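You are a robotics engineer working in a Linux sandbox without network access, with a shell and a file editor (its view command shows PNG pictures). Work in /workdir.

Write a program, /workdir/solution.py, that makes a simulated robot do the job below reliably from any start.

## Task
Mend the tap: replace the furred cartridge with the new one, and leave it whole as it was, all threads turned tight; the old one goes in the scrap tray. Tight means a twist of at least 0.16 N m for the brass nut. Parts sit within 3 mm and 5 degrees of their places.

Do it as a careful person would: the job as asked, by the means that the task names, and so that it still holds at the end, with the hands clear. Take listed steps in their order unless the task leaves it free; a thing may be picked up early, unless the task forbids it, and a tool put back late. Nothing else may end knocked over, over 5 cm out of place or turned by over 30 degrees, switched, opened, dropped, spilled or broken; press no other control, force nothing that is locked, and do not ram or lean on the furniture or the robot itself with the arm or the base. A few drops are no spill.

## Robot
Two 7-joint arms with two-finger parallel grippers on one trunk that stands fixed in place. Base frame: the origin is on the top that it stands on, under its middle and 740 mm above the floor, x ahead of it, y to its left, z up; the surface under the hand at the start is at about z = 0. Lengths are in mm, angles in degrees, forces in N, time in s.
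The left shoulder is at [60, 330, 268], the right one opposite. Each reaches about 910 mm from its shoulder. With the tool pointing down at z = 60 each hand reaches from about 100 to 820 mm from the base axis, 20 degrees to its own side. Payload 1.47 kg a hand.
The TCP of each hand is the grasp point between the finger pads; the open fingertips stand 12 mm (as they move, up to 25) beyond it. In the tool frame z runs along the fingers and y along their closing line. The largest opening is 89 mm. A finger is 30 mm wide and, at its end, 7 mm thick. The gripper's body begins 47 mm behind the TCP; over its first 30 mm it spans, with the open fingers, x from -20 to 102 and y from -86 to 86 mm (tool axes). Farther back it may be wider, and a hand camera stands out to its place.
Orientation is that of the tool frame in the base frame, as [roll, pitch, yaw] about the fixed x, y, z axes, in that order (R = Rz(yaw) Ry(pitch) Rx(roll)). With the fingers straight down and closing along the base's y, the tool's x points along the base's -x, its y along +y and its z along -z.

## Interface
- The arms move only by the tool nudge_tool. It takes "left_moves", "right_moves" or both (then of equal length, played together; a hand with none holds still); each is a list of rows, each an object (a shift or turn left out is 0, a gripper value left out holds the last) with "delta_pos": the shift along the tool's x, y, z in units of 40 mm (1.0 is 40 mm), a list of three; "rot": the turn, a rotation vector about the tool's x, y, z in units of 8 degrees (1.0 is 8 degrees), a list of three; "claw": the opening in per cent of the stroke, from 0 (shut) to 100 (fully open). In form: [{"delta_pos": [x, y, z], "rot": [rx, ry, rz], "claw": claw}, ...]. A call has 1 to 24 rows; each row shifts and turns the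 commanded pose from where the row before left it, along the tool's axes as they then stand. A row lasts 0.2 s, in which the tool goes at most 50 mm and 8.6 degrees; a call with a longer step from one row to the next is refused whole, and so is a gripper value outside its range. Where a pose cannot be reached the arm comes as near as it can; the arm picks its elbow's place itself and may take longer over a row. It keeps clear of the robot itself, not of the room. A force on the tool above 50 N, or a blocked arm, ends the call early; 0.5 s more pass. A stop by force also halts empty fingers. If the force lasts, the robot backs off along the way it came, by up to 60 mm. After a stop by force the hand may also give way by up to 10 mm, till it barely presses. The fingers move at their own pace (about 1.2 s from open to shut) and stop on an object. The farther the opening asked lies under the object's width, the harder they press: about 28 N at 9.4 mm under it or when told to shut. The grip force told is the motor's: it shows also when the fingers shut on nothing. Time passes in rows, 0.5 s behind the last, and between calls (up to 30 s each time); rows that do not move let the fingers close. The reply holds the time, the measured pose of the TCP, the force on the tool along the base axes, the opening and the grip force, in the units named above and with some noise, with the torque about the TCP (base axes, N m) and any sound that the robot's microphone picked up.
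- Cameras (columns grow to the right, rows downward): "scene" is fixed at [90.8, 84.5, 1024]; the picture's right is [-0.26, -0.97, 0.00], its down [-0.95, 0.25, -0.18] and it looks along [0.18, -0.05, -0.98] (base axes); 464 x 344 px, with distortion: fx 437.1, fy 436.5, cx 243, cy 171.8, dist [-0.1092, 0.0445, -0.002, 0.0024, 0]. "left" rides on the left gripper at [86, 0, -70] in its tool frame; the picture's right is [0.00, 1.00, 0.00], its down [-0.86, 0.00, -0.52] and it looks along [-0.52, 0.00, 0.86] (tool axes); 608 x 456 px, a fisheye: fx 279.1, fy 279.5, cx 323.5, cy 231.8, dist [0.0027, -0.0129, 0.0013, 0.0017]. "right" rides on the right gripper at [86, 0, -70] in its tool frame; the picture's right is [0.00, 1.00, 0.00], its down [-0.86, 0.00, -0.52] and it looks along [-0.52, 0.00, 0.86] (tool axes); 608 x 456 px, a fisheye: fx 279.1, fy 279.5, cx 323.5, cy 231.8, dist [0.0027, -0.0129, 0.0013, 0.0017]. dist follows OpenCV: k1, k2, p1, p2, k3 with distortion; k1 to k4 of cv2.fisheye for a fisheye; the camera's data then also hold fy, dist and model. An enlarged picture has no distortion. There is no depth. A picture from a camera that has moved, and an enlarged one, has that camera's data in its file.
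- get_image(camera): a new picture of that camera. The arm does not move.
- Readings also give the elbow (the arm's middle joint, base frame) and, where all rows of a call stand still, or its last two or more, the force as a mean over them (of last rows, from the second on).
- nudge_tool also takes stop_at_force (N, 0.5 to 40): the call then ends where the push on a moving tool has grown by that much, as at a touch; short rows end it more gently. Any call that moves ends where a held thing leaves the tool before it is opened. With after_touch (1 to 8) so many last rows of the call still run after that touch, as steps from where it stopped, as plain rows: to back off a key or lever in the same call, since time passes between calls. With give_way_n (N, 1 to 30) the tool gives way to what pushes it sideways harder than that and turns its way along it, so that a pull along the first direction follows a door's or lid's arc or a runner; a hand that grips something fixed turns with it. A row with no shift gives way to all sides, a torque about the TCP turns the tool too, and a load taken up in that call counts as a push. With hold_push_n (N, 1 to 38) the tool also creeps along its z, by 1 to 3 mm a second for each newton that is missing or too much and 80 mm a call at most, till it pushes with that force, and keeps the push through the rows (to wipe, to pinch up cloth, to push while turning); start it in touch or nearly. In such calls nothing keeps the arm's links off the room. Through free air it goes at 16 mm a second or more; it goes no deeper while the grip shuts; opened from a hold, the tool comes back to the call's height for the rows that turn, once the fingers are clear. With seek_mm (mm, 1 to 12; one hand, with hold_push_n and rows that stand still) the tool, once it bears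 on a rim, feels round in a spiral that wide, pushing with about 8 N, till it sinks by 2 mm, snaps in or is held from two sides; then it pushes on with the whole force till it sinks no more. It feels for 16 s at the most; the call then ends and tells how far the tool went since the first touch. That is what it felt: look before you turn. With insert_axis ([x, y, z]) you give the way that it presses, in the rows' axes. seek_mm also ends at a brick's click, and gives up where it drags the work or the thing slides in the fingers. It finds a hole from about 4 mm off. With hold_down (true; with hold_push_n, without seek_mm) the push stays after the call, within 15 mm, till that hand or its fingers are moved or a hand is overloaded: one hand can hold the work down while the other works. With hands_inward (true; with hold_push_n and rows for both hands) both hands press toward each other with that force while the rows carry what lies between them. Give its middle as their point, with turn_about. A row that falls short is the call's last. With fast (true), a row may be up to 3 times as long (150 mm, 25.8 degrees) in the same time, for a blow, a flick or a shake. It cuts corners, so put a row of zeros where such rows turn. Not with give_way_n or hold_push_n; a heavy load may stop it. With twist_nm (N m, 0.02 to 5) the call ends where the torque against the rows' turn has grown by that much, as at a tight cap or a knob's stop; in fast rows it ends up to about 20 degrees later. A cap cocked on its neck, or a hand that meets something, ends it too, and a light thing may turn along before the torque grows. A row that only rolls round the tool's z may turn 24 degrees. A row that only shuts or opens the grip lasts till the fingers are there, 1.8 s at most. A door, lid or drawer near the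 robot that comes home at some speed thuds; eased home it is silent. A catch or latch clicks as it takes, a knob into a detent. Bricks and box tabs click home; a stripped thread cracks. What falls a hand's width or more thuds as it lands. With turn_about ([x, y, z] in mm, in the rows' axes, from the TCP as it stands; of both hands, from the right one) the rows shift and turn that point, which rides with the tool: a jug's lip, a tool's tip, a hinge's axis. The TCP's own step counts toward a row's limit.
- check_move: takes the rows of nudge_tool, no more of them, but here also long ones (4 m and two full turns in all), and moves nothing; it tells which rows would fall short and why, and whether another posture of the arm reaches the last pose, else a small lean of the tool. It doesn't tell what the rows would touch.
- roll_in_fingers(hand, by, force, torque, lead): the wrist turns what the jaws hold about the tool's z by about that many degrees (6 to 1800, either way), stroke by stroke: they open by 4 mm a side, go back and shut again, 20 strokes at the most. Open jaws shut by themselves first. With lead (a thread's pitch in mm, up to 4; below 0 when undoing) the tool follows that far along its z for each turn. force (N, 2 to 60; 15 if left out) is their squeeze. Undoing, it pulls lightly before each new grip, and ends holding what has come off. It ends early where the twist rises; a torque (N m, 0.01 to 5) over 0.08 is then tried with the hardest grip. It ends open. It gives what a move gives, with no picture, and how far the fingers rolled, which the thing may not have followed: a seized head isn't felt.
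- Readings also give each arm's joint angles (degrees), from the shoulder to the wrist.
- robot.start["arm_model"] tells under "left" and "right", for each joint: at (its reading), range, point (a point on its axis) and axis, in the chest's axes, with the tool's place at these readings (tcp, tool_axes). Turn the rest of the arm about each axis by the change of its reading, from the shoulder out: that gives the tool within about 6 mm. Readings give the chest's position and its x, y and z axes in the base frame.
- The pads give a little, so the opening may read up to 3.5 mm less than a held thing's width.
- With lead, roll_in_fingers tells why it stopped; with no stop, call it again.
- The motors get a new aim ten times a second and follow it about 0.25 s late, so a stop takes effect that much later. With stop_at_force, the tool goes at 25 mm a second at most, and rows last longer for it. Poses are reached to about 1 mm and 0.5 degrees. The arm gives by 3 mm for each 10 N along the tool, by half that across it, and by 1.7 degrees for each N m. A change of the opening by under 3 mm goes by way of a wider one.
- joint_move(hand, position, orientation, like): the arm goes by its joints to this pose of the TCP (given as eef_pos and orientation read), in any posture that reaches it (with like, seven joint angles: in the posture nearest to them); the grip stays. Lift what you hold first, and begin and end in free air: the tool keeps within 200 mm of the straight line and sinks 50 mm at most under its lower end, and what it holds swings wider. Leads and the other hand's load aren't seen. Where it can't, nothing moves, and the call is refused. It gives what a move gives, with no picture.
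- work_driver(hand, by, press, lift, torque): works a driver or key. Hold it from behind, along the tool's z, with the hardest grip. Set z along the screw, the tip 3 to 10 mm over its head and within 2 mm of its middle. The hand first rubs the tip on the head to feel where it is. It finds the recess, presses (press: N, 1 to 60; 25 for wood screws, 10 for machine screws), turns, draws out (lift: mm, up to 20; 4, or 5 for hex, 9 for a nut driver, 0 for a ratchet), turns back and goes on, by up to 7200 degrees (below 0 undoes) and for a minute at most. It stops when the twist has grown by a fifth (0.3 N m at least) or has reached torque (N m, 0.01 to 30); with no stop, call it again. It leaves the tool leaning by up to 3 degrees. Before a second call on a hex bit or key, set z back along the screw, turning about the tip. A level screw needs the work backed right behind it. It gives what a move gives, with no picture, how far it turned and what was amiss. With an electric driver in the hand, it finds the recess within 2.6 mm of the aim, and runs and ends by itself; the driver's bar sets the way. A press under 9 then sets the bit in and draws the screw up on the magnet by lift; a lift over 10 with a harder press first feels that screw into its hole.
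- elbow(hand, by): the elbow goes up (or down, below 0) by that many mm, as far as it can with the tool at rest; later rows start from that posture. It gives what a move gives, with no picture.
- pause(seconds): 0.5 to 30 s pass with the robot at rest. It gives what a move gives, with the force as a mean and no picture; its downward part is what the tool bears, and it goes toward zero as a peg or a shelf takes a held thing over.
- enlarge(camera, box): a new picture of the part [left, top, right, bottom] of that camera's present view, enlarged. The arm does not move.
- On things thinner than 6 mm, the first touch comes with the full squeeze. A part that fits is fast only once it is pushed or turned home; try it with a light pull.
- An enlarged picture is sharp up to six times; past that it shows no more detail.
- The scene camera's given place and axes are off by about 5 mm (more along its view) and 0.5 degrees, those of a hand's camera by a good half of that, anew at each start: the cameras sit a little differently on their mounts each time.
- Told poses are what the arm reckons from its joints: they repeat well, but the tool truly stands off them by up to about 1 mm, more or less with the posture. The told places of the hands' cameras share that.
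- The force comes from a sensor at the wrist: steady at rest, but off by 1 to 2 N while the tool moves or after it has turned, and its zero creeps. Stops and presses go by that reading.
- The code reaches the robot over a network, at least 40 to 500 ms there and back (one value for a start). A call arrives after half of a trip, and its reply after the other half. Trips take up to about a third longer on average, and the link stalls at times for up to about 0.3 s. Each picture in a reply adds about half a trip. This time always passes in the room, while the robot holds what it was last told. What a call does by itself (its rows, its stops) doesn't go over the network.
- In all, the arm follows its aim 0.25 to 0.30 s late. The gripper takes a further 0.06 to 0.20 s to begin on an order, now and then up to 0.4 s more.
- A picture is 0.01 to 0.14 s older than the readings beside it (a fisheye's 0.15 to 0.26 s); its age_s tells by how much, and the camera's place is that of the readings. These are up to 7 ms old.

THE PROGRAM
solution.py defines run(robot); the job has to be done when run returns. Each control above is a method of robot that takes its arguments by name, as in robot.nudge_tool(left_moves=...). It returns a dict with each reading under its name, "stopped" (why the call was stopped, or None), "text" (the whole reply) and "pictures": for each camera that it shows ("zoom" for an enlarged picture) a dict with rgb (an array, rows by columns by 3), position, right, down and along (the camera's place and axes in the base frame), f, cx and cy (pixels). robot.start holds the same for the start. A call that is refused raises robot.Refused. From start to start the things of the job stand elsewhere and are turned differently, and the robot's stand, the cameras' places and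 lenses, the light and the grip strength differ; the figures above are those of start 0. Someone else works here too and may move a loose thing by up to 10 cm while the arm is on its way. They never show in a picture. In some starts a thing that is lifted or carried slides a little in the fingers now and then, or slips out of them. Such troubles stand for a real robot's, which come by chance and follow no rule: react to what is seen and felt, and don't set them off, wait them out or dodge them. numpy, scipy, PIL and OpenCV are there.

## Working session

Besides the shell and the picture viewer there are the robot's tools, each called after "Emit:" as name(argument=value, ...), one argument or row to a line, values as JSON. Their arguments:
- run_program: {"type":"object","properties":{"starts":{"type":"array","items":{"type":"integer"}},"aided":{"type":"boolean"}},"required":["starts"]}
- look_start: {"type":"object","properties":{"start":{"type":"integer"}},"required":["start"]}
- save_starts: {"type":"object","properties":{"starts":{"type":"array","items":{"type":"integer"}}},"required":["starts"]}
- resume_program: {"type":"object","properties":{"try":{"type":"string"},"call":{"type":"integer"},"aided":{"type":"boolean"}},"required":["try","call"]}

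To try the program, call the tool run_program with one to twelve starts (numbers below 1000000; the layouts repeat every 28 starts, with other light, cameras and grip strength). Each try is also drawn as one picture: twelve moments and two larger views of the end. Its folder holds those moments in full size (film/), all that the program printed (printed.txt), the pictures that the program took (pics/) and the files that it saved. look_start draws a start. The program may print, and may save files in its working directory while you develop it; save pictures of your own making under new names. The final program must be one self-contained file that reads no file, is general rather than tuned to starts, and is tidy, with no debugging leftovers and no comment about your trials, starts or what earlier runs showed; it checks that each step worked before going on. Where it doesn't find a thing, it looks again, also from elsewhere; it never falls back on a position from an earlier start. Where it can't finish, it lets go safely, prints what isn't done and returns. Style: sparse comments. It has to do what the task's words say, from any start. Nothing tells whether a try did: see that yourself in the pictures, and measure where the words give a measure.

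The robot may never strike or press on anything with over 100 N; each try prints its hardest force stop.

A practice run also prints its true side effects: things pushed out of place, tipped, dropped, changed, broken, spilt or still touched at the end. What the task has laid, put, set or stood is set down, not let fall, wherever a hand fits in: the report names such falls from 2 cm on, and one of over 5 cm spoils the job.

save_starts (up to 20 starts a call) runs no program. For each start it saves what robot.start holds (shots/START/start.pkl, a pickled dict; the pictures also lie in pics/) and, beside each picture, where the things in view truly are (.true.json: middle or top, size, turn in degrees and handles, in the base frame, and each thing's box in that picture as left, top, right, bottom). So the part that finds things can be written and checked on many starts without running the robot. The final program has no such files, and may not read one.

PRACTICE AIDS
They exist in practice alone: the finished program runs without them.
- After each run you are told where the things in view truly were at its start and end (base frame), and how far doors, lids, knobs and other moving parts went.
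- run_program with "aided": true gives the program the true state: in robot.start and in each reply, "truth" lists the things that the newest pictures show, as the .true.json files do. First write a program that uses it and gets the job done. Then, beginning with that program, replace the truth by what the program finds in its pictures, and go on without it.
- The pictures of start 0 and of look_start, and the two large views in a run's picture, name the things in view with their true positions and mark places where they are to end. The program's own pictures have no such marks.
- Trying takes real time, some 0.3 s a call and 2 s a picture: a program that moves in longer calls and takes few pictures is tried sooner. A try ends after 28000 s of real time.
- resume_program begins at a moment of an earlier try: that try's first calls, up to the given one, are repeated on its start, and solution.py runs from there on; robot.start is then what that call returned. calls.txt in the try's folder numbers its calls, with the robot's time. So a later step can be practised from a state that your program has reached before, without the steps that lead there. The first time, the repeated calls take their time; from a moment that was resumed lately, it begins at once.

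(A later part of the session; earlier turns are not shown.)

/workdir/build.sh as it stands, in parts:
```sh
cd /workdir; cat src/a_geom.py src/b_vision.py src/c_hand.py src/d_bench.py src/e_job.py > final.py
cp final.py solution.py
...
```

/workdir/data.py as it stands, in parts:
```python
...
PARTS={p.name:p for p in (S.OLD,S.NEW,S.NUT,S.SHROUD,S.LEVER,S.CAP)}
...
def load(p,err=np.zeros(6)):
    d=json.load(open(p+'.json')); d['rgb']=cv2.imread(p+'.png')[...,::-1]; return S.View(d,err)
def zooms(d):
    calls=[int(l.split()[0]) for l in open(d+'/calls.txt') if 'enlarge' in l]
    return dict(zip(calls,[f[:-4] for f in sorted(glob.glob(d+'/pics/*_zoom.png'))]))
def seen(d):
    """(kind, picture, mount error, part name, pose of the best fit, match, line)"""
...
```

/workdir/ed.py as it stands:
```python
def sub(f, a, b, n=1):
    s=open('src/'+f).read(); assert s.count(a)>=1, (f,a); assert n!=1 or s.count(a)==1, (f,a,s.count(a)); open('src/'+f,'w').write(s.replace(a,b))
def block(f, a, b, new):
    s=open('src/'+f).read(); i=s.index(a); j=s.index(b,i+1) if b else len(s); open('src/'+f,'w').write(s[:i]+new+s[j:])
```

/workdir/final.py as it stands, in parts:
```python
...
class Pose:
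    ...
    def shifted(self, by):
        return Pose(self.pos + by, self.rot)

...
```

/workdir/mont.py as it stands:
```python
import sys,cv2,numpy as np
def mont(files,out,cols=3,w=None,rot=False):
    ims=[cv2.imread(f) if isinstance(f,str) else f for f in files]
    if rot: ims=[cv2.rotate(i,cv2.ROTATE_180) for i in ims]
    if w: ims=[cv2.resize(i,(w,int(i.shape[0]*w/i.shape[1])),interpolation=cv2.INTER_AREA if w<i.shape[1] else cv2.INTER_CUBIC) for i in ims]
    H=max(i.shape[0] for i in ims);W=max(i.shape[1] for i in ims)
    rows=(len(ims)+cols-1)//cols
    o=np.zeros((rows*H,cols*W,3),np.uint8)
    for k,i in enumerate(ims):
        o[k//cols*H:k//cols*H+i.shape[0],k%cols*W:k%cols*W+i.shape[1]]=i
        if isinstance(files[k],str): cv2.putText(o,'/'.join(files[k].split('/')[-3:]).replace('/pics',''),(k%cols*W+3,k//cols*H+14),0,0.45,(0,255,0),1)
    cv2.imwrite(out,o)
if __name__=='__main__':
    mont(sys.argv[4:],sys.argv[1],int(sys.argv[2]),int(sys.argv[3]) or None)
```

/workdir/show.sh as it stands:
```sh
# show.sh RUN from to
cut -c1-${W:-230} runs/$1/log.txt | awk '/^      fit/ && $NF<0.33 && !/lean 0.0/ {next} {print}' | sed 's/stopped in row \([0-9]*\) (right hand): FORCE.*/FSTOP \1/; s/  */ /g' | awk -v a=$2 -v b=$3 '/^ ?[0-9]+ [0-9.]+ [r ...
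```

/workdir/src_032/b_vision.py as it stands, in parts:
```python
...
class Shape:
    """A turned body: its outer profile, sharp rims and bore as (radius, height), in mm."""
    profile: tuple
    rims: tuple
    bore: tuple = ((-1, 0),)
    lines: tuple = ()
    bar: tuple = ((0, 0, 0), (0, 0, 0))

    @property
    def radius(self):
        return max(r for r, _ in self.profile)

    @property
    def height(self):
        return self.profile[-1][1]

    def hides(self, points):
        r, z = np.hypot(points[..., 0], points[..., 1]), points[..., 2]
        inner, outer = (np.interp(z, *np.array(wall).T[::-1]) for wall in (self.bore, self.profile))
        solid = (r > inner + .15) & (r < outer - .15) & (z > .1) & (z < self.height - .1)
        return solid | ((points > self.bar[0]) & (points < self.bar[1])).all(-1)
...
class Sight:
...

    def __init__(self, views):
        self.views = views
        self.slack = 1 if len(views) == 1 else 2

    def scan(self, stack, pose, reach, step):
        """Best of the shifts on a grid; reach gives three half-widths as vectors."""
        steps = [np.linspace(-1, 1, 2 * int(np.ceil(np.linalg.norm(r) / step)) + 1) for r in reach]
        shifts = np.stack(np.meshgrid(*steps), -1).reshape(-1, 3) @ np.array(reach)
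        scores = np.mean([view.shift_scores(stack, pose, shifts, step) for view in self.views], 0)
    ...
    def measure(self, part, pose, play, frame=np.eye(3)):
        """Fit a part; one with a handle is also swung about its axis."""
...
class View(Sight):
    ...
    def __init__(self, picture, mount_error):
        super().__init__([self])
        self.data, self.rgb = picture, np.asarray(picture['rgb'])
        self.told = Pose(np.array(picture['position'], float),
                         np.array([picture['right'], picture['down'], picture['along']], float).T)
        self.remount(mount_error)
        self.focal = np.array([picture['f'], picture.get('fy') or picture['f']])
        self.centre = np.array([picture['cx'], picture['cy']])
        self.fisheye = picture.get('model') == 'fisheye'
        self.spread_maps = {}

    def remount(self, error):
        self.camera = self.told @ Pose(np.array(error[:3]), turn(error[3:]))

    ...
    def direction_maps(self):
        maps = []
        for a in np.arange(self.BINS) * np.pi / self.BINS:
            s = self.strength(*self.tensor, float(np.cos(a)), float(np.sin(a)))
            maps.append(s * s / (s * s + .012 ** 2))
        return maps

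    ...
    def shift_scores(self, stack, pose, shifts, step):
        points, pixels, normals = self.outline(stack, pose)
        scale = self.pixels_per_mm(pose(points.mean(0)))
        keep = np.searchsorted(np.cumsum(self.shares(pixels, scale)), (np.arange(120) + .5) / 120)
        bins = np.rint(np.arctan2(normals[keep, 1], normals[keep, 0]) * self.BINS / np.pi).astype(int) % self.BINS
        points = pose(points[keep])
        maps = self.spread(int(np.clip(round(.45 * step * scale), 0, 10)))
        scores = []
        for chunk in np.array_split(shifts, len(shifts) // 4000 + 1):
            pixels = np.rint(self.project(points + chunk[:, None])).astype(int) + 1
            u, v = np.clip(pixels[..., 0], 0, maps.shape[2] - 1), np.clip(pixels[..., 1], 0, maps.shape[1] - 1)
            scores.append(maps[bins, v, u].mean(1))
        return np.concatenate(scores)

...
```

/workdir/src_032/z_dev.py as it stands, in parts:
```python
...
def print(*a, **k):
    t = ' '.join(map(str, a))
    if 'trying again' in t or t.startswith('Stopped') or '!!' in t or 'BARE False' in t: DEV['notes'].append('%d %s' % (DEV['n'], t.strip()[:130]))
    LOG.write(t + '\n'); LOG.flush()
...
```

Emit:
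run_program(
  starts=[112,113,114,115,116,117,118,119,120,121,122,123],
  aided=true,
)

```text
start 112: the simulator could not run this start; take another

start 113: the simulator could not run this start; take another

start 114: the simulator could not run this start; take another

start 115: the simulator could not run this start; take another

start 116: the program ran to its end; ended at 1304 s after 425 calls; force stops 0; side effects: mixer lever was dropped, not set down; picture: runs/032_start116/film.png
truly, at the start (base frame, mm): mixer tap middle [337.0, 124.0, 72.0], turned -71.0 degrees; new cartridge middle [150.0, -64.0, 17.0], turned 93.0 degrees; chrome shroud middle [353.0, 79.0, 146.0], turned -71.0 degrees; tap lever middle [342.0, 111.0, 181.0], turned -71.0 degrees; lever cap middle [353.0, 79.0, 198.0], turned -71.0 degrees; scrap tray top [385.0, -133.0, 12.0], turned -86.0 degrees; scrap tray middle [385.0, -133.0, 22.0], turned -86.0 degrees; blue work board middle [334.0, 84.0, 4.0], turned -86.0 degrees; mixer tap leaflet middle [615.0, 80.0, 133.0], turned -90.0 degrees
truly, at the end (base frame, mm): mixer tap middle [337.0, 124.0, 72.0], turned -71.0 degrees; new cartridge middle [150.0, -64.0, 17.0], turned 93.0 degrees; chrome shroud middle [353.0, 79.0, 146.0], turned -71.0 degrees; tap lever middle [341.0, 111.0, 181.0], turned -70.0 degrees; lever cap middle [337.0, -252.0, 7.0], turned -87.0 degrees; furred cartridge middle [353.0, 79.0, 159.0], turned -72.0 degrees; scrap tray top [397.0, -166.0, 12.0], turned -77.0 degrees; blue work board middle [334.0, 84.0, 4.0], turned -86.0 degrees; mixer tap leaflet middle [615.0, 80.0, 133.0], turned -90.0 degrees; scrap tray middle [397.0, -166.0, 22.0], turned -77.0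 degrees
82 lever on 0: it slipped out of the fingers; trying again
117 !! moved tap lever [371.0, -6.0, 354.0] [371.0, -5.0, 346.0] 1
159 !! moved scrap tray [382.0, -116.0, 22.0] [389.0, -138.0, 22.0] 0
159 !! drop park lever [345.7 -79.1 245.1]
161 lever off 1: it slipped out of the fingers; trying again
210 !! moved tap lever [370.0, -5.0, 353.0] [370.0, -5.0, 345.0] 1
248 !! moved scrap tray [389.0, -138.0, 22.0] [392.0, -146.0, 22.0] 0
248 !! drop mount lever [324.7  15.2 245.7]
250 lever on 1: it slipped out of the fingers; trying again
306 !! moved tap lever [370.0, -5.0, 354.0] [370.0, -4.0, 344.0] 2
348 !! moved scrap tray [392.0, -146.0, 22.0] [397.0, -166.0, 22.0] 0
348 !! drop park lever [346.6 -97.8 178.2]
350 lever off 2: it slipped out of the fingers; trying again
378 !! moved tap lever [370.0, -7.0, 355.0] [370.0, -6.0, 346.0] 1
END 425 1304.3

start 117: the program ran to its end; ended at 921 s after 255 calls; force stops 0; side effects: none; picture: runs/032_start117/film.png
truly, at the start (base frame, mm): mixer tap middle [379.0, 247.0, 72.0], turned -85.0 degrees; new cartridge middle [230.0, 8.0, 50.0], turned -106.0 degrees; chrome shroud middle [384.0, 200.0, 146.0], turned -85.0 degrees; tap lever middle [381.0, 234.0, 181.0], turned -85.0 degrees; lever cap middle [384.0, 200.0, 198.0], turned -85.0 degrees; scrap tray top [411.0, 30.0, 12.0], turned -92.0 degrees; scrap tray middle [411.0, 30.0, 22.0], turned -92.0 degrees; mixer tap leaflet middle [609.0, 110.0, 133.0], turned -88.0 degrees; blue work board middle [346.0, 151.0, 4.0], turned -87.0 degrees
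truly, at the end (base frame, mm): mixer tap middle [379.0, 247.0, 72.0], turned -85.0 degrees; new cartridge middle [230.0, 8.0, 50.0], turned -106.0 degrees; chrome shroud middle [384.0, 200.0, 146.0], turned -85.0 degrees; tap lever middle [381.0, 235.0, 181.0], turned -85.0 degrees; lever cap middle [336.0, -206.0, 7.0], turned -86.0 degrees; furred cartridge middle [384.0, 200.0, 159.0], turned -85.0 degrees; scrap tray top [401.0, 32.0, 12.0], turned -87.0 degrees; blue work board middle [346.0, 151.0, 4.0], turned -87.0 degrees; mixer tap leaflet middle [609.0, 110.0, 133.0], turned -88.0 degrees; scrap tray middle [401.0, 32.0, 22.0], turned -87.0 degrees
81 !! moved scrap tray [411.0, 30.0, 22.0] [398.0, 31.0, 22.0] 0
81 !! drop park lever [358.5   9.2  73.1]
83 lever off 1: it slipped out of the fingers; trying again
102 lever off 1: the fingers did not close on it; trying again
148 !! drop mount lever [344.2 148.9 248.5]
150 lever on 1: it slipped out of the fingers; trying again
210 !! drop park lever [ 324.2 -247.3   74.7]
212 lever off 2: it slipped out of the fingers; trying again
END 255 921.1

start 118: the simulator could not run this start; take another

start 119: the program did not end by itself; ended at 39 s after 20 calls; force stops 0; side effects: none; picture: runs/032_start119/film.png
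truly, at the start (base frame, mm): mixer tap middle [279.0, 140.0, 72.0], turned -62.0 degrees; new cartridge middle [182.0, -37.0, 50.0], turned -179.0 degrees; chrome shroud middle [301.0, 98.0, 146.0], turned -62.0 degrees; tap lever middle [286.0, 129.0, 181.0], turned -62.0 degrees; lever cap middle [301.0, 98.0, 198.0], turned -62.0 degrees; scrap tray top [337.0, -123.0, 12.0], turned -87.0 degrees; scrap tray middle [337.0, -123.0, 22.0], turned -87.0 degrees; mixer tap leaflet middle [565.0, 80.0, 133.0], turned -90.0 degrees; blue work board middle [292.0, 95.0, 4.0], turned -87.0 degrees
truly, at the end (base frame, mm): mixer tap middle [279.0, 140.0, 72.0], turned -62.0 degrees; new cartridge middle [182.0, -37.0, 50.0], turned -179.0 degrees; chrome shroud middle [301.0, 98.0, 146.0], turned -62.0 degrees; tap lever middle [286.0, 129.0, 181.0], turned -62.0 degrees; lever cap middle [301.0, 98.0, 198.0], turned -62.0 degrees; scrap tray top [337.0, -123.0, 12.0], turned -87.0 degrees; blue work board middle [292.0, 95.0, 4.0], turned -87.0 degrees; mixer tap leaflet middle [565.0, 80.0, 133.0], turned -90.0 degrees; scrap tray middle [337.0, -123.0, 22.0], turned -87.0 degrees

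start 120: the simulator could not run this start; take another

start 121: the program ran to its end; ended at 1243 s after 359 calls; force stops 0; side effects: mixer lever was dropped, not set down; picture: runs/032_start121/film.png
truly, at the start (base frame, mm): mixer tap middle [314.0, 140.0, 72.0], turned -94.0 degrees; new cartridge middle [126.0, -88.0, 42.0], turned 49.0 degrees; chrome shroud middle [310.0, 93.0, 146.0], turned -94.0 degrees; tap lever middle [313.0, 127.0, 181.0], turned -94.0 degrees; lever cap middle [310.0, 93.0, 198.0], turned -94.0 degrees; scrap tray top [348.0, -113.0, 12.0], turned -88.0 degrees; mixer tap leaflet middle [565.0, 80.0, 133.0], turned -90.0 degrees; scrap tray middle [348.0, -113.0, 22.0], turned -88.0 degrees; blue work board middle [304.0, 105.0, 4.0], turned -88.0 degrees
truly, at the end (base frame, mm): mixer tap middle [314.0, 140.0, 72.0], turned -94.0 degrees; new cartridge middle [126.0, -88.0, 42.0], turned 49.0 degrees; chrome shroud middle [311.0, 93.0, 146.0], turned -94.0 degrees; tap lever middle [314.0, 127.0, 180.0], turned -94.0 degrees; lever cap middle [336.0, -216.0, 7.0], turned -94.0 degrees; furred cartridge middle [311.0, 93.0, 159.0], turned -94.0 degrees; scrap tray top [349.0, -119.0, 12.0], turned -85.0 degrees; blue work board middle [304.0, 105.0, 4.0], turned -88.0 degrees; mixer tap leaflet middle [565.0, 80.0, 133.0], turned -90.0 degrees; scrap tray middle [349.0, -119.0, 22.0], turned -85.0 degrees
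47 !! moved scrap tray [348.0, -113.0, 22.0] [351.0, -126.0, 22.0] 0
47 !! drop park lever [313.5 -69.4 246. ]
49 lever off 0: it slipped out of the fingers; trying again
109 !! moved tap lever [369.0, -7.0, 359.0] [374.0, -8.0, 354.0] 12
147 !! drop mount lever [263.5  65.1 245.9]
149 lever on 0: it slipped out of the fingers; trying again
206 !! drop park lever [ 417.8 -299.6   46.3]
208 lever off 1: it slipped out of the fingers; trying again
242 !! drop mount lever [326.9 -82.2 246. ]
244 lever on 1: it slipped out of the fingers; trying again
273 !! moved tap lever [371.0, -6.0, 354.0] [371.0, -6.0, 344.0] 1
328 !! drop mount lever [ 339.7 -113.4   75.4]
330 lever on 2: it slipped out of the fingers; trying again
END 359 1243.0

start 122: the simulator could not run this start; take another

start 123: the program ran to its end; ended at 1541 s after 491 calls; force stops 0; side effects: none; picture: runs/032_start123/film.png
truly, at the start (base frame, mm): mixer tap middle [258.0, 91.0, 72.0], turned -76.0 degrees; new cartridge middle [205.0, -220.0, 50.0], turned -48.0 degrees; chrome shroud middle [269.0, 45.0, 146.0], turned -76.0 degrees; tap lever middle [261.0, 78.0, 181.0], turned -76.0 degrees; lever cap middle [269.0, 45.0, 198.0], turned -76.0 degrees; scrap tray top [351.0, -188.0, 12.0], turned -84.0 degrees; scrap tray middle [351.0, -188.0, 22.0], turned -84.0 degrees; mixer tap leaflet middle [565.0, 30.0, 133.0], turned -90.0 degrees; blue work board middle [295.0, 28.0, 4.0], turned -84.0 degrees
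truly, at the end (base frame, mm): mixer tap middle [258.0, 91.0, 72.0], turned -76.0 degrees; new cartridge middle [205.0, -220.0, 50.0], turned -48.0 degrees; chrome shroud middle [269.0, 45.0, 146.0], turned -76.0 degrees; tap lever middle [36.0, 38.0, 10.0], turned -58.0 degrees; lever cap middle [384.0, -288.0, 7.0], turned -75.0 degrees; furred cartridge middle [269.0, 45.0, 159.0], turned -76.0 degrees; scrap tray top [351.0, -189.0, 12.0], turned -85.0 degrees; blue work board middle [295.0, 28.0, 4.0], turned -84.0 degrees
181 !! drop mount lever [ 291.6 -289.8  109.5]
183 lever on 1: it slipped out of the fingers; trying again
221 !! drop park lever [ 416.3 -340.6   73.8]
223 lever off 2: it slipped out of the fingers; trying again
260 !! drop mount lever [259.   33.6 244.3]
262 lever on 2: it slipped out of the fingers; trying again
283 lever on 2: the hand did not get there; trying again
295 lever on 2: the hand did not get there; trying again
307 lever on 2: the hand did not get there; trying again
319 lever on 2: the hand did not get there; trying again
352 lever on 2: the hand did not get there; trying again
364 lever on 2: the hand did not get there; trying again
377 lever on 2: the hand did not get there; trying again
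488 Stopped: the lever is out of reach. Not done: lever on 2
END 491 1540.5
```

```bash
cd /workdir; ls -la runs | tail -15; ls runs/032_start119; tail -5 runs/032_start119/log.txt; cat runs/032_start119/printed.txt | tail; tail -5 runs/032_start119/calls.txt; df -h . /tmp; free -m; du -sh runs; ps aux --sort=-%mem | head -5
```

```text
drwxr-xr-x   4 agent agent 4096 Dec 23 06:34 030_start122
drwxr-xr-x   4 agent agent 4096 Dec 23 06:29 030_start123
drwxr-xr-x   4 agent agent 4096 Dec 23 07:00 031_start114
drwxr-xr-x   4 agent agent 4096 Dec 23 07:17 032_start112
drwxr-xr-x   4 agent agent 4096 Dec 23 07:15 032_start113
drwxr-xr-x   4 agent agent 4096 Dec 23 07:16 032_start114
drwxr-xr-x   4 agent agent 4096 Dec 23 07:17 032_start115
drwxr-xr-x   4 agent agent 4096 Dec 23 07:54 032_start116
drwxr-xr-x   4 agent agent 4096 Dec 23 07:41 032_start117
drwxr-xr-x   4 agent agent 4096 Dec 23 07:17 032_start118
drwxr-xr-x   4 agent agent 4096 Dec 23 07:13 032_start119
drwxr-xr-x   4 agent agent 4096 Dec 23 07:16 032_start120
drwxr-xr-x   4 agent agent 4096 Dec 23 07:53 032_start121
drwxr-xr-x   4 agent agent 4096 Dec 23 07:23 032_start122
drwxr-xr-x   4 agent agent 4096 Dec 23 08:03 032_start123
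calls.txt
film
film.png
fit_008.jpg
fit_010.jpg
fit_012.jpg
fit_014.jpg
fit_016.jpg
fit_018.jpg
log.txt
pics
printed.txt
solution.py
 15   29.7 r [302.7  99.1 265.6] e [-0.07  0.33  0.6 ] yaw -79.9 lean 0.1 F [ 0.6 -0.8 -0.6] M [ 0.19  0.07 -0.13] w 88.8 J7 140 
      fit n=16 pos [300.34  97.62   1.6 ] lean 0.0 yaw 116.7 match 0.51
 17   34.8 r [303.3  99.5 399.4] e [ 0.53  0.73 -0.6 ] yaw 39.9 lean 0.0 F [ 0.7 -0.7 -0.8] M [ 0.19  0.08 -0.15] w 88.8 J7 21 
      fit n=18 pos [301.46  95.75   0.39] lean 0.0 yaw 116.7 match 0.52
 19   39.0 r [303.1  99.3 264.5] e [ 0.33  0.53 -0.5 ] yaw 116.6 lean 0.3 F [ 0.4 -0.6 -0.2] M [ 0.14  0.05 -0.09] w 88.8 J7 -55 
16 29.8 s enlarge
17 34.8 s nudge_tool
18 34.9 s enlarge
19 39.0 s nudge_tool
20 39.0 s enlarge
Filesystem      Size  Used Avail Use% Mounted on
/dev/vda        252G  4.4G   77G   6% /
/dev/vda        252G  4.4G   77G   6% /
               total        used        free      shared  buff/cache   available
Mem:            3984         337        3689          13         163        3647
Swap:              0           0           0
2.9G	runs
USER       PID %CPU %MEM    VSZ   RSS TTY      STAT START   TIME COMMAND
root         1  0.4  0.3  67204 14612 ?        S<Ll Dec22   3:04 /process_api --firecracker-init --addr 0.0.0.0:2024 --max-ws-buffer-size 32768 --block-local-connections --log-vsock-port 5002 --control-vsock-port 5001 --listen-vsock-port 2024 --tcp-readiness-only --auth-required
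agent    17462  0.0  0.1   7112  4216 ?        R    08:08   0:00 ps aux --sort=-%mem
agent    17448  0.0  0.0   6052  3316 ?        S    08:08   0:00 bash /dev/fd/3
```

```bash
cd /workdir && for k in 112 113 114 115 118 119 120 122; do echo "== $k"; ls runs/032_start$k | tr '\n' ' ' | cut -c1-200; echo; tail -3 runs/032_start$k/log.txt 2>/dev/null | cut -c1-200; tail -3 runs/032_start$k/printed.txt 2>/dev/null; done; dmesg 2>/dev/null | tail -20; nproc
```

```text
== 112
fit_008.jpg fit_010.jpg fit_012.jpg fit_014.jpg fit_016.jpg fit_018.jpg fit_020.jpg fit_023.jpg fit_025.jpg fit_034.jpg fit_040.jpg fit_054.jpg fit_062.jpg fit_065.jpg log.txt pics printed.txt solutio

      fit n=65 pos [ 218.51 -214.42   -1.51] lean 0.5 yaw 145.0 match 0.63
      fit n=65 pos [ 218.51 -214.42   -1.51] lean 0.5 yaw 145.0 match 0.63
      fit n=65 pos [ 219.22 -214.08   20.61] lean 177.1 yaw 144.4 match 0.33
== 113
fit_008.jpg fit_010.jpg fit_012.jpg fit_014.jpg fit_016.jpg fit_018.jpg fit_020.jpg fit_023.jpg fit_026.jpg fit_027.jpg fit_028.jpg fit_030.jpg fit_039.jpg fit_045.jpg fit_059.jpg log.txt pics printed

 61  166.2 r [315.8  23.9 245.5] e [-0.04  0.26  0.2 ] yaw 156.2 lean 0.1 F [ 0.5 -0.7  0.9] M [0.1  0.09 0.  ] w 88.4 J7 -104 
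 64  172.9 r [315.8  23.9 225.2] e [-0.04  0.26 43.66] yaw -18.1 lean 0.2 F [ 0.1  0.5 -0.4] M [-0.07  0.01  0.01] w 88.4 J7 68 
 65  175.4 r [315.6  23.6 181.4] e [-0.24 -0.04 -0.14] yaw -23.3 lean 0.3 F [-0.2  0.2 -0.5] M [-0.03 -0.03  0.  ] w 88.4 J7 75 
== 114
fit_008.jpg fit_010.jpg fit_012.jpg fit_014.jpg fit_016.jpg fit_018.jpg fit_020.jpg fit_023.jpg fit_025.jpg fit_034.jpg fit_040.jpg fit_049.jpg fit_058.jpg log.txt pics printed.txt solution.py 

 60  148.4 r [ 324.2 -326.7  148. ] e [ 0.13 -0.12  0.43] yaw -151.3 lean 0.1 F [-2.   2.   1.3] M [-0.26 -0.32  0.01] w 88.8 J7 -169 
 63  155.0 r [ 323.8 -326.8  147.6] e [-0.27 -0.22  0.03] yaw 33.8 lean 0.1 F [ 1.4 -1.2 -0.4] M [0.16 0.21 0.  ] w 88.8 J7 -20 
 64  157.2 r [ 324.  -326.8  147.3] e [-0.07 -0.22 -0.27] yaw 29.0 lean 0.1 F [ 1.6 -0.9 -0.6] M [ 0.12  0.24 -0.01] w 88.8 J7 -16 
== 115
fit_008.jpg fit_010.jpg fit_012.jpg fit_014.jpg fit_016.jpg fit_018.jpg fit_020.jpg fit_023.jpg fit_025.jpg fit_034.jpg fit_040.jpg fit_049.jpg fit_055.jpg fit_067.jpg log.txt pics printed.txt solutio

 65  171.5 r [330.4  60.6 400.8] e [0.4 0.6 0.8] yaw 164.5 lean 19.9 F [-0.6 -0.3 -0.4] M [ 0.06 -0.06 -0.03] w 88.7 J7 -126 
      fit n=67 pos [288.06  20.68  11.7 ] lean 4.0 yaw 62.3 match 0.35
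      fit n=67 pos [289.28  20.17  52.86] lean 176.5 yaw 64.4 match 0.33
== 118
fit_008.jpg fit_010.jpg fit_012.jpg fit_014.jpg fit_016.jpg fit_018.jpg fit_020.jpg fit_023.jpg fit_025.jpg fit_034.jpg fit_040.jpg fit_054.jpg fit_055.jpg fit_056.jpg log.txt pics printed.txt solutio

      fit n=55 pos [ 374.73 -109.55   31.06] lean 173.1 yaw 90.3 match 0.44
      fit n=55 pos [ 375.81 -108.89   25.45] lean 172.5 yaw 90.7 match 0.48
      fit n=56 pos [ 375.23 -108.48   26.4 ] lean 179.2 yaw 89.4 match 0.43
== 119
calls.txt film film.png fit_008.jpg fit_010.jpg fit_012.jpg fit_014.jpg fit_016.jpg fit_018.jpg log.txt pics printed.txt solution.py 

 17   34.8 r [303.3  99.5 399.4] e [ 0.53  0.73 -0.6 ] yaw 39.9 lean 0.0 F [ 0.7 -0.7 -0.8] M [ 0.19  0.08 -0.15] w 88.8 J7 21 
      fit n=18 pos [301.46  95.75   0.39] lean 0.0 yaw 116.7 match 0.52
 19   39.0 r [303.1  99.3 264.5] e [ 0.33  0.53 -0.5 ] yaw 116.6 lean 0.3 F [ 0.4 -0.6 -0.2] M [ 0.14  0.05 -0.09] w 88.8 J7 -55 
== 120
fit_008.jpg fit_010.jpg fit_012.jpg fit_014.jpg fit_016.jpg fit_018.jpg fit_020.jpg fit_023.jpg fit_025.jpg fit_034.jpg fit_040.jpg fit_054.jpg log.txt pics printed.txt solution.py 

 56  162.3 r [ 315.5 -166.   155.9] e [-0.58 -0.21 -0.35] yaw -167.6 lean 0.0 F [-0.3  0.7 -1. ] M [-0.11 -0.05  0.01] w 88.7 J7 -137 
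 59  169.0 r [ 315.3 -166.1  156. ] e [-0.78 -0.31 -0.25] yaw 17.4 lean 0.4 F [ 0.1 -0.1  0.3] M [ 0.02  0.04 -0.01] w 88.7 J7 18 
 60  171.4 r [ 315.3 -166.1  156. ] e [-0.78 -0.31 -0.25] yaw 12.8 lean 0.1 F [-0.2  0.5 -0.2] M [-0.07  0.   -0.01] w 88.7 J7 23 
== 122
fit_008.jpg fit_010.jpg fit_012.jpg fit_014.jpg fit_016.jpg fit_018.jpg fit_020.jpg fit_026.jpg fit_029.jpg fit_038.jpg fit_044.jpg fit_048.jpg fit_058.jpg fit_064.jpg fit_077.jpg log.txt pics printed

 75  201.7 r [329.3  60.1 399.8] e [-0.7  0.1 -0.2] yaw 165.1 lean 20.0 F [ 0.  -1.2  0.2] M [ 0.13 -0.07 -0.1 ] w 88.9 J7 -115 
      fit n=77 pos [421.2  175.69  33.29] lean 179.4 yaw 95.3 match 0.14
      fit n=77 pos [415.56 171.44  51.11] lean 178.1 yaw 96.1 match 0.13
2
```

```bash
cd /workdir && cat > t24.py <<'EOF'
from data import *
import resource, time
d='runs/032_start116'; z=zooms(d); t=time.time(); out=[]
keep=[]
for k,(kind,p,err,name,pose,match,l) in enumerate(seen(d)[:14]):
    v=load(p,err); f=v.measure(PARTS[name],pose.shifted([2,1,0]),(5,5,3,1.5,1.5,4)); out.append(round(f.match,3))
    if k<6: keep.append(v)
print(out, 'peak MB', resource.getrusage(resource.RUSAGE_SELF).ru_maxrss//1024, '%.1fs'%(time.time()-t))
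EOF
python3 t24.py
cat > e6.py <<'EOF'
from ed import *
sub('b_vision.py', '''        super().__init__([self])
''', '')
sub('b_vision.py', '''    def __init__(self, views):
        self.views = views
        self.slack = 1 if len(views) == 1 else 2

''', '''    def __init__(self, views):
        self.views = views

    @property
    def slack(self):
        return min(len(self.views), 2)

''')
sub('b_vision.py', '''    def remount(self, error):''', '''    @property
    def views(self):
        return [self]

    def remount(self, error):''')
sub('b_vision.py', "maps.append(s * s / (s * s + .012 ** 2))", "maps.append(np.rint(255 * s * s / (s * s + .012 ** 2)).astype(np.uint8))")
sub('b_vision.py', "scores.append(maps[bins, v, u].mean(1))", "scores.append(maps[bins, v, u].mean(1) / 255)")
sub('b_vision.py', "len(shifts) // 4000 + 1", "len(shifts) // 1000 + 1")
EOF
python3 e6.py && sh build.sh && python3 t24.py
```

```text
[0.779, 0.735, 0.707, 0.639, 0.666, 0.576, 0.651, 0.571, 0.697, 0.612, 0.611, 0.583, 0.668, 0.661] peak MB 925 5.4s
1513 solution.py
[0.779, 0.735, 0.707, 0.639, 0.666, 0.576, 0.651, 0.571, 0.697, 0.612, 0.611, 0.583, 0.668, 0.661] peak MB 246 3.6s
```

```bash
cd /workdir && W=220 sh show.sh 032_start123 255 330
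```

```text
255 663.3 r [ 308.7 -368.1 23.7] e [ 0.12 -0.41 -0.34] yaw 103.7 lean 0.0 F [-0.1 0. 0.4] M [-0.02 0. 0. ] w 43.9 J7 -82 
## mount lever cpu 192
256 668.7 r [230.1 8.2 244.1] e [ 0.49 0.09 -1.2 ] yaw 103.7 lean 0.1 F [-0.4 -0.5 -0.9] M [ 0.06 -0.06 0. ] w 43.9 J7 -37 
 fit n=257 pos [230.14 9.62 220. ] lean 0.0 yaw 103.9 match 0.65
 HELD lever True [ 1.06 -0.3 24.31] [ 0.07 0.15 -0.26] true [221.0, 44.0, 231.0] yaw -76.0 tilt 0 @669
 fit n=258 pos [269.68 44.35 -0.6 ] lean 0.0 yaw 104.0 match 0.62
 TAP [269.68 44.35 -0. ] 104.0
259 671.6 r [244.6 20.9 243.6] e [-25.4 -22.87 -1.4 ] yaw 103.6 lean 0.1 F [-0.1 0.4 -0.8] M [-0.06 -0.02 0. ] w 43.9 J7 -39 
260 672.8 r [259. 33.6 244.3] e [-11. -10.17 -0.7 ] yaw 103.7 lean 0.1 F [-0.5 -0.3 0.2] M [ 0.03 -0.07 0. ] w 49.3 J7 -40 
!! drop mount lever [259. 33.6 244.3]
261 674.0 r [258.7 33.5 244.4] e [-11.3 -10.27 -0.6 ] yaw 103.7 lean 0.1 F [-0.1 -0.1 -0.3] M [ 0.01 -0.01 0.01] w 49.3 J7 -40 
262 675.8 r [258.7 33.5 244.3] e [-11.3 -10.27 -0.7 ] yaw 103.7 lean 0.1 F [-0.3 0. -0.2] M [ 0. -0.04 0.01] w 0.0 J7 -40 
lever on 2: it slipped out of the fingers; trying again
## let_go cpu 193
263 677.8 r [258.7 33.5 244.3] e [0. 0. 0.] yaw 103.7 lean 0.1 F [-0.2 -0.1 0.2] M [ 0.01 -0.02 0.01] w 59.5 J7 -40 
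264 678.8 r [258.9 33.5 245.4] e [0.2 0. 0.07] yaw 103.7 lean 0.1 F [ 0. 0.1 -0.1] M [-0.01 0.01 -0.01] w 59.5 J7 -40 
## search lever cpu 193
265 682.4 r [329.3 60.2 400.1] e [-0.7 0.2 0.1] yaw 165.3 lean 19.8 F [-0.2 -0.2 -0.1] M [ 0.04 -0.01 -0.02] w 88.4 J7 -119 
 fit n=267 pos [267.19 93.92 60.64] lean 88.4 yaw 104.8 match 0.34
 fit n=267 pos [267.3 94.07 70.58] lean 88.8 yaw 104.6 match 0.38
 fit n=267 pos [267.43 94.03 72.99] lean 89.0 yaw 104.1 match 0.38
 fit n=267 pos [267.62 93.91 86.57] lean 89.1 yaw 104.2 match 0.41
 fit n=268 pos [54.49 8.4 0.56] lean 0.4 yaw 160.5 match 0.38
 fit n=268 pos [56.06 8.29 1.65] lean 3.0 yaw 123.8 match 0.51
270 731.9 r [ 329.2 -220.2 400.5] e [-0.8 -0.2 0.5] yaw 164.9 lean 19.8 F [-0.4 0.2 0. ] M [-0.02 -0.05 0. ] w 88.4 J7 -134 
 fit n=272 pos [53.75 8.1 0.6 ] lean 0.5 yaw 103.3 match 0.34
 fit n=272 pos [56.69 6.53 2.89] lean 4.2 yaw 178.5 match 0.37
 fit n=274 pos [247.52 190.01 49.83] lean 94.9 yaw 100.1 match 0.54
276 781.5 r [232. 216.5 245. ] e [-0.61 -0.41 -0.3 ] yaw -170.2 lean 0.2 F [-0.1 -0.2 0.1] M [ 0.03 -0.02 -0.02] w 88.4 J7 -119 
279 787.8 r [232.1 216.5 245.3] e [-0.51 -0.41 0. ] yaw 15.2 lean 0.2 F [-0.1 0.2 0. ] M [-0.04 -0.03 0.03] w 88.4 J7 49 
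280 790.1 r [232.2 216.6 245.5] e [-0.41 -0.31 0.2 ] yaw 10.3 lean 0.2 F [0. 0.3 0.3] M [-0.04 -0.02 0.02] w 88.4 J7 53 
 EXAMINED lever 0 [232.61 216.91 32.51] lean 94.9 [-27.64 -10.54 1.43] true [36.0, 38.0, 10.0] yaw -58.0 tilt 0 @790 tray [ 350.61 -189.28 8. ] 4.8 true [351.0, -189.0, 22.0] yaw -85.0 tilt 0 @732
283 812.2 r [212.9 276.2 249. ] e [ 10.99 -34.18 -2.18] yaw -45.2 lean 20.2 F [0.3 0.1 0.7] M [ 0.01 0.04 -0.01] w 35.7 J7 117 right hand out of reach, approached as far as the arm can: row 9 (row 9: the arm is stretc
lever on 2: the hand did not get there; trying again
## let_go cpu 290
284 813.5 r [213. 276.1 249.2] e [ 0.1 -0.1 0.2] yaw -45.2 lean 20.2 F [0.1 0.2 0.6] M [-0.01 0.01 0. ] w 43.5 J7 116 
285 814.6 r [212.9 275.8 250.3] e [ 0. -0.4 0.58] yaw -45.2 lean 20.1 F [0. 0.3 0.7] M [-0.02 0.01 0. ] w 43.5 J7 116 
287 820.7 r [228. 230.5 248.7] e [-4.61 13.59 3.4 ] yaw 135.9 lean 10.3 F [-0.2 0.1 0. ] M [-0.02 -0.03 -0.02] w 43.5 J7 -59 
288 824.0 r [232.7 216.8 244.6] e [ 0.09 -0.11 -0.7 ] yaw -170.2 lean 0.1 F [-0.3 0.1 -0.3] M [-0.02 -0.06 -0.02] w 43.5 J7 -118 
291 830.5 r [232.7 216.6 245.1] e [ 0.09 -0.31 -0.2 ] yaw 15.0 lean 0.1 F [0.1 0.2 0.6] M [-0.03 0. 0.01] w 43.5 J7 51 
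292 832.8 r [232.5 216.7 245. ] e [-0.11 -0.21 -0.3 ] yaw 10.0 lean 0.1 F [0.4 0.3 0.4] M [-0.06 0.05 0.01] w 43.5 J7 56 
 EXAMINED lever 0 [232.61 216.91 32.51] lean 94.9 [-27.64 -10.54 1.43] true [36.0, 38.0, 10.0] yaw -58.0 tilt 0 @833 tray [ 350.61 -189.28 8. ] 4.8 true [351.0, -189.0, 22.0] yaw -85.0 tilt 0 @732
295 855.0 r [213.1 275.8 249. ] e [ 11.19 -34.58 -2.18] yaw -45.6 lean 20.2 F [0.3 0.2 0.2] M [-0.02 0.03 0. ] w 35.7 J7 118 right hand out of reach, approached as far as the arm can: row 9 (row 9: the arm is stretc
lever on 2: the hand did not get there; trying again
## let_go cpu 309
296 856.2 r [213.1 276. 249.5] e [0. 0.2 0.5] yaw -45.6 lean 20.2 F [0.4 0.2 0.5] M [-0.01 0.05 -0.01] w 43.5 J7 118 
297 857.2 r [212.8 275.4 249.5] e [-0.3 -0.4 -0.19] yaw -45.6 lean 20.2 F [0.2 0.1 0.5] M [-0.01 0.03 -0.01] w 43.5 J7 118 
299 863.2 r [228. 230.6 249.6] e [-4.61 13.69 4.3 ] yaw 136.2 lean 10.7 F [-0.2 0.3 0.3] M [-0.04 -0.03 -0.02] w 43.5 J7 -59 
300 866.4 r [232.9 217.1 245.3] e [0.29 0.19 0. ] yaw -169.8 lean 0.2 F [-0.1 0. -0.1] M [ 0.01 -0.02 -0.03] w 43.5 J7 -118 
303 872.7 r [233.3 217.1 245. ] e [ 0.69 0.19 -0.3 ] yaw 14.5 lean 0.1 F [0.2 0.2 0.2] M [-0.03 0.01 0.02] w 43.5 J7 51 
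304 874.5 r [233.2 217.2 245. ] e [ 0.59 0.29 -0.3 ] yaw 10.0 lean 0.1 F [0.1 0.2 0.5] M [-0.03 0. 0.02] w 43.5 J7 56 
 EXAMINED lever 0 [232.61 216.91 32.51] lean 94.9 [-27.64 -10.54 1.43] true [36.0, 38.0, 10.0] yaw -58.0 tilt 0 @874 tray [ 350.61 -189.28 8. ] 4.8 true [351.0, -189.0, 22.0] yaw -85.0 tilt 0 @732
307 892.7 r [213.2 275.6 248.3] e [ 11.29 -34.78 -2.88] yaw -45.7 lean 20.1 F [0.6 0.1 0.4] M [-0.01 0.07 -0.01] w 35.7 J7 118 right hand out of reach, approached as far as the arm can: row 9 (row 9: the arm is stretc
lever on 2: the hand did not get there; trying again
## let_go cpu 323
308 893.9 r [213.4 275.4 248.7] e [ 0.2 -0.2 0.4] yaw -45.6 lean 20.1 F [0. 0.3 0.6] M [-0.03 -0.01 0. ] w 43.5 J7 118 
309 894.9 r [213.8 275.3 250.9] e [ 0.6 -0.3 1.22] yaw -45.6 lean 20.0 F [0.2 0.4 0.4] M [-0.05 0.02 -0.01] w 43.5 J7 118 
311 901.0 r [227.8 231. 249.1] e [-4.81 14.09 3.8 ] yaw 136.4 lean 10.3 F [ 0.1 0.2 -0.3] M [-0.02 -0.01 -0.01] w 43.5 J7 -58 
312 904.2 r [231.9 217.5 244.6] e [-0.71 0.59 -0.7 ] yaw -169.8 lean 0.1 F [0. 0.1 0.1] M [-0.02 0. -0.02] w 43.5 J7 -117 
315 910.7 r [232.4 217.3 244.8] e [-0.21 0.39 -0.5 ] yaw 14.8 lean 0.1 F [0.1 0.2 0.2] M [-0.02 0. 0.01] w 43.5 J7 53 
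316 912.6 r [232.4 217.2 245.3] e [-0.21 0.29 0. ] yaw 10.1 lean 0.1 F [0.3 0.2 0.4] M [-0.03 0.04 0.01] w 43.5 J7 57 
 EXAMINED lever 0 [232.61 216.91 32.51] lean 94.9 [-27.64 -10.54 1.43] true [36.0, 38.0, 10.0] yaw -58.0 tilt 0 @913 tray [ 350.61 -189.28 8. ] 4.8 true [351.0, -189.0, 22.0] yaw -85.0 tilt 0 @732
319 933.7 r [212.1 276.1 248.5] e [ 10.19 -34.28 -2.68] yaw -45.8 lean 20.3 F [0. 0.3 0.2] M [-0.03 -0.02 0.01] w 35.7 J7 119 right hand out of reach, approached as far as the arm can: row 9 (row 9: the arm is stretc
lever on 2: the hand did not get there; trying again
## let_go cpu 340
320 934.9 r [212.2 275.8 248.7] e [ 0.1 -0.3 0.2] yaw -45.8 lean 20.3 F [0.2 0.4 0.3] M [-0.04 0.02 -0.01] w 43.5 J7 119 
321 935.9 r [212. 275.5 249.7] e [-0.1 -0.6 0.04] yaw -45.8 lean 20.3 F [0. 0.4 0.4] M [-0.05 -0.01 -0.01] w 43.5 J7 119 
323 942.0 r [228.3 230.7 249.6] e [-4.31 13.79 4.3 ] yaw 135.9 lean 10.4 F [0.1 0.2 0.1] M [-0.03 0.01 -0.02] w 43.5 J7 -57 
324 945.2 r [233. 217. 245.5] e [0.39 0.09 0.2 ] yaw -170.0 lean 0.3 F [0.1 0.2 0.2] M [-0.01 0.01 -0.02] w 43.5 J7 -116 
327 951.5 r [233.1 217.7 245.3] e [0.49 0.79 0. ] yaw 14.8 lean 0.1 F [0.2 0.2 0.2] M [-0.04 0.01 0.01] w 43.5 J7 53 
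328 953.3 r [233.1 217.8 245.1] e [ 0.49 0.89 -0.2 ] yaw 10.5 lean 0.1 F [0.4 0.2 0.6] M [-0.04 0.05 0.01] w 43.5 J7 58 
 EXAMINED lever 0 [232.61 216.91 32.51] lean 94.9 [-27.64 -10.54 1.43] true [36.0, 38.0, 10.0] yaw -58.0 tilt 0 @953 tray [ 350.61 -189.28 8. ] 4.8 true [351.0, -189.0, 22.0] yaw -85.0 tilt 0 @732
 check: right hand would fall short: row 1, 2 (row 1: the arm is stretched; short by 3.0 mm and 23.0 degrees; no clear posture reaches the last pose
```

```bash
cd /workdir && grep -h EXAMINED runs/032_*/log.txt | cut -c1-200 | awk '{$1=$1};1' | sed 's/tray .*//' ; for k in 116 117 121 123; do grep -B3 EXAMINED runs/032_start$k/log.txt | grep 'fit n' | awk '{printf "%s ", $NF}'; echo; done
```

```text
EXAMINED lever 2 [ 190.65 -195.66 7.73] lean 1.5 [-0.93 -1.14 -0. ] true [190.0, -195.0, 10.0] yaw -35.0 tilt 0 @143 
EXAMINED lever 2 [ 401.89 -180.4 34.98] lean 90.0 [22.15 7.69 -0.01] true [402.0, -180.0, 35.0] yaw -71.0 tilt 90 @178 
EXAMINED lever 2 [ 340.39 -217.94 9.66] lean 179.2 [-0.39 0.66 0. ] true [341.0, -218.0, 10.0] yaw -6.0 tilt 180 @362 
EXAMINED lever 2 [404.43 -64.08 32.94] lean 161.9 [-17.1 -5.9 -0.47] true [405.0, -64.0, 33.0] yaw 119.0 tilt 162 @558 
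EXAMINED lever 2 [ 394.74 -321.71 10.37] lean 179.3 [0.22 0.71 0. ] true [395.0, -322.0, 10.0] yaw -70.0 tilt 180 @628 
EXAMINED lever 2 [365.17 -85.87 35.69] lean 158.2 [-21.71 -1.45 -1.01] true [366.0, -86.0, 36.0] yaw 108.0 tilt 159 @863 
EXAMINED lever 2 [ 394.82 -322.68 10.14] lean 179.3 [ 0.65 0.19 -0. ] true [395.0, -323.0, 10.0] yaw -71.0 tilt 180 @944 
EXAMINED lever 2 [354.73 -46.11 37.34] lean 156.4 [21.22 10.39 -0.96] true [355.0, -46.0, 38.0] yaw -52.0 tilt 157 @1140 
EXAMINED lever 2 [357.4 47.91 31.11] lean 10.2 [ 0.26 10.22 -0.08] true [357.0, 46.0, 31.0] yaw 3.0 tilt 10 @331 
EXAMINED lever 2 [357.07 47.42 31.11] lean 10.2 [-0.21 10.15 -0.04] true [357.0, 45.0, 32.0] yaw 4.0 tilt 10 @402 
EXAMINED lever 2 [335.75 157.83 59.63] lean 1.2 [1.15 0.21 0. ] true [336.0, 156.0, 59.0] yaw -80.0 tilt 0 @644 
EXAMINED lever 2 [ 306.09 -203.08 10. ] lean 0.6 [-0.44 0.37 -0. ] true [306.0, -204.0, 10.0] yaw -106.0 tilt 0 @813 
EXAMINED lever 0 [326.47 196.73 22.29] lean 94.3 [-0.17 -4.33 -0.01] true [269.0, -13.0, 43.0] yaw -116.0 tilt 90 @329 
EXAMINED lever 2 [267.98 -13.29 42.75] lean 90.1 [20.52 -9.99 0.02] true [269.0, -13.0, 43.0] yaw -116.0 tilt 90 @490 
EXAMINED lever 2 [240.55 91.3 56.03] lean 12.8 [ -6.51 -10.98 0.25] true [241.0, 91.0, 56.0] yaw -41.0 tilt 13 @683 
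EXAMINED lever 2 [ 397.71 -265.88 10.47] lean 0.9 [0.67 0.62 0. ] true [398.0, -266.0, 10.0] yaw -79.0 tilt 0 @844 
EXAMINED lever 2 [ 341.3 -145.68 38.04] lean 160.8 [-19.21 -0.56 -0.02] true [342.0, -146.0, 38.0] yaw 92.0 tilt 161 @957 
EXAMINED lever 2 [ 341.23 -100.43 31.44] lean 10.5 [10.45 0.77 -0. ] true [341.0, -101.0, 31.0] yaw -85.0 tilt 10 @1186 
EXAMINED lever 2 [ 422.25 -123.08 18.13] lean 0.7 [-0.47 -0.46 -0. ] true [422.0, -122.0, 18.0] yaw 146.0 tilt 0 @115 
EXAMINED lever 2 [ 282.97 -246.28 10.55] lean 1.0 [0.62 0.73 0. ] true [283.0, -246.0, 10.0] yaw -72.0 tilt 0 @259 
EXAMINED lever 2 [ 325.18 -340.33 8.98] lean 0.7 [-0.66 0.3 -0. ] true [325.0, -340.0, 10.0] yaw -108.0 tilt 0 @383 
EXAMINED lever 2 [ 284.36 -258.48 10.17] lean 1.0 [0.75 0.62 0. ] true [284.0, -258.0, 10.0] yaw -76.0 tilt 0 @481 
EXAMINED lever 2 [ 417.9 -280.82 10.07] lean 0.9 [0.42 0.77 0. ] true [418.0, -280.0, 10.0] yaw -55.0 tilt 0 @598 
EXAMINED lever 0 [232.61 216.91 32.51] lean 94.9 [-27.64 -10.54 1.43] true [36.0, 38.0, 10.0] yaw -58.0 tilt 0 @790 
EXAMINED lever 0 [232.61 216.91 32.51] lean 94.9 [-27.64 -10.54 1.43] true [36.0, 38.0, 10.0] yaw -58.0 tilt 0 @833 
EXAMINED lever 0 [232.61 216.91 32.51] lean 94.9 [-27.64 -10.54 1.43] true [36.0, 38.0, 10.0] yaw -58.0 tilt 0 @874 
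EXAMINED lever 0 [232.61 216.91 32.51] lean 94.9 [-27.64 -10.54 1.43] true [36.0, 38.0, 10.0] yaw -58.0 tilt 0 @913 
EXAMINED lever 0 [232.61 216.91 32.51] lean 94.9 [-27.64 -10.54 1.43] true [36.0, 38.0, 10.0] yaw -58.0 tilt 0 @953 
EXAMINED lever 0 [230.46 233.58 13.22] lean 94.8 [-25. -9.89 1.23] true [36.0, 38.0, 10.0] yaw -58.0 tilt 0 @1058 
EXAMINED lever 0 [230.46 233.58 13.22] lean 94.8 [-25. -9.89 1.23] true [36.0, 38.0, 10.0] yaw -58.0 tilt 0 @1094 
EXAMINED lever 0 [230.46 233.58 13.22] lean 94.8 [-25. -9.89 1.23] true [36.0, 38.0, 10.0] yaw -58.0 tilt 0 @1132 
EXAMINED lever 0 [230.46 233.58 13.22] lean 94.8 [-25. -9.89 1.23] true [36.0, 38.0, 10.0] yaw -58.0 tilt 0 @1171 
EXAMINED lever 0 [232.44 217.91 31.72] lean 95.0 [-27.21 -10.5 1.42] true [36.0, 38.0, 10.0] yaw -58.0 tilt 0 @1288 
EXAMINED lever 0 [246.2 136.1 47.18] lean 87.8 [44.17 12.82 1.29] true [36.0, 38.0, 10.0] yaw -58.0 tilt 0 @1404 
EXAMINED lever 0 [37.16 36.76 10.6 ] lean 3.4 [-2.22 -2.62 0.03] true [36.0, 38.0, 10.0] yaw -58.0 tilt 0 @1525 
0.78 0.78 0.70 0.74 0.72 0.74 0.72 0.72 0.75 0.76 0.70 0.71 0.83 0.83 
0.75 0.75 0.75 0.75 0.57 0.57 0.68 0.68 
0.27 0.25 0.67 0.67 0.65 0.66 0.67 0.69 0.80 0.80 0.80 0.80 
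0.64 0.64 0.65 0.67 0.70 0.70 0.69 0.69 0.67 0.68 0.11 0.15 0.11 0.12 0.12 0.13 0.12 0.14 0.11 0.16 0.06 0.12 0.06 0.10 0.06 0.10 0.06 0.12 0.11 0.15 0.27 0.33 0.53 
```

```bash
cd /workdir && python3 mont.py v/a.png 4 400 runs/032_start123/fit_267.jpg runs/032_start123/fit_268.jpg runs/032_start123/fit_272.jpg runs/032_start123/fit_274.jpg; ls runs/032_start123/fit_2[6-9]*; ls runs/032_start123/pics | sed -n '130,170p' | tr '\n' ' '
```

```text
runs/032_start123/fit_267.jpg
runs/032_start123/fit_268.jpg
runs/032_start123/fit_269.jpg
runs/032_start123/fit_272.jpg
runs/032_start123/fit_273.jpg
runs/032_start123/fit_274.jpg
runs/032_start123/fit_281.jpg
runs/032_start123/fit_293.jpg
291_zoom.png 297_zoom.json 297_zoom.png 303_zoom.json 303_zoom.png 304_zoom.json 304_zoom.png 312_right.json 312_right.png 313_zoom.json 313_zoom.png 314_zoom.json 314_zoom.png 316_zoom.json 316_zoom.png 318_right.json 318_right.png 319_zoom.json 319_zoom.png 320_zoom.json 320_zoom.png 322_zoom.json 322_zoom.png 325_zoom.json 325_zoom.png 330_zoom.json 330_zoom.png 338_zoom.json 338_zoom.png 343_zoom.json 343_zoom.png 351_zoom.json 351_zoom.png 356_zoom.json 356_zoom.png 364_zoom.json 364_zoom.png 368_zoom.json 368_zoom.png 377_zoom.json 377_zoom.png 
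```

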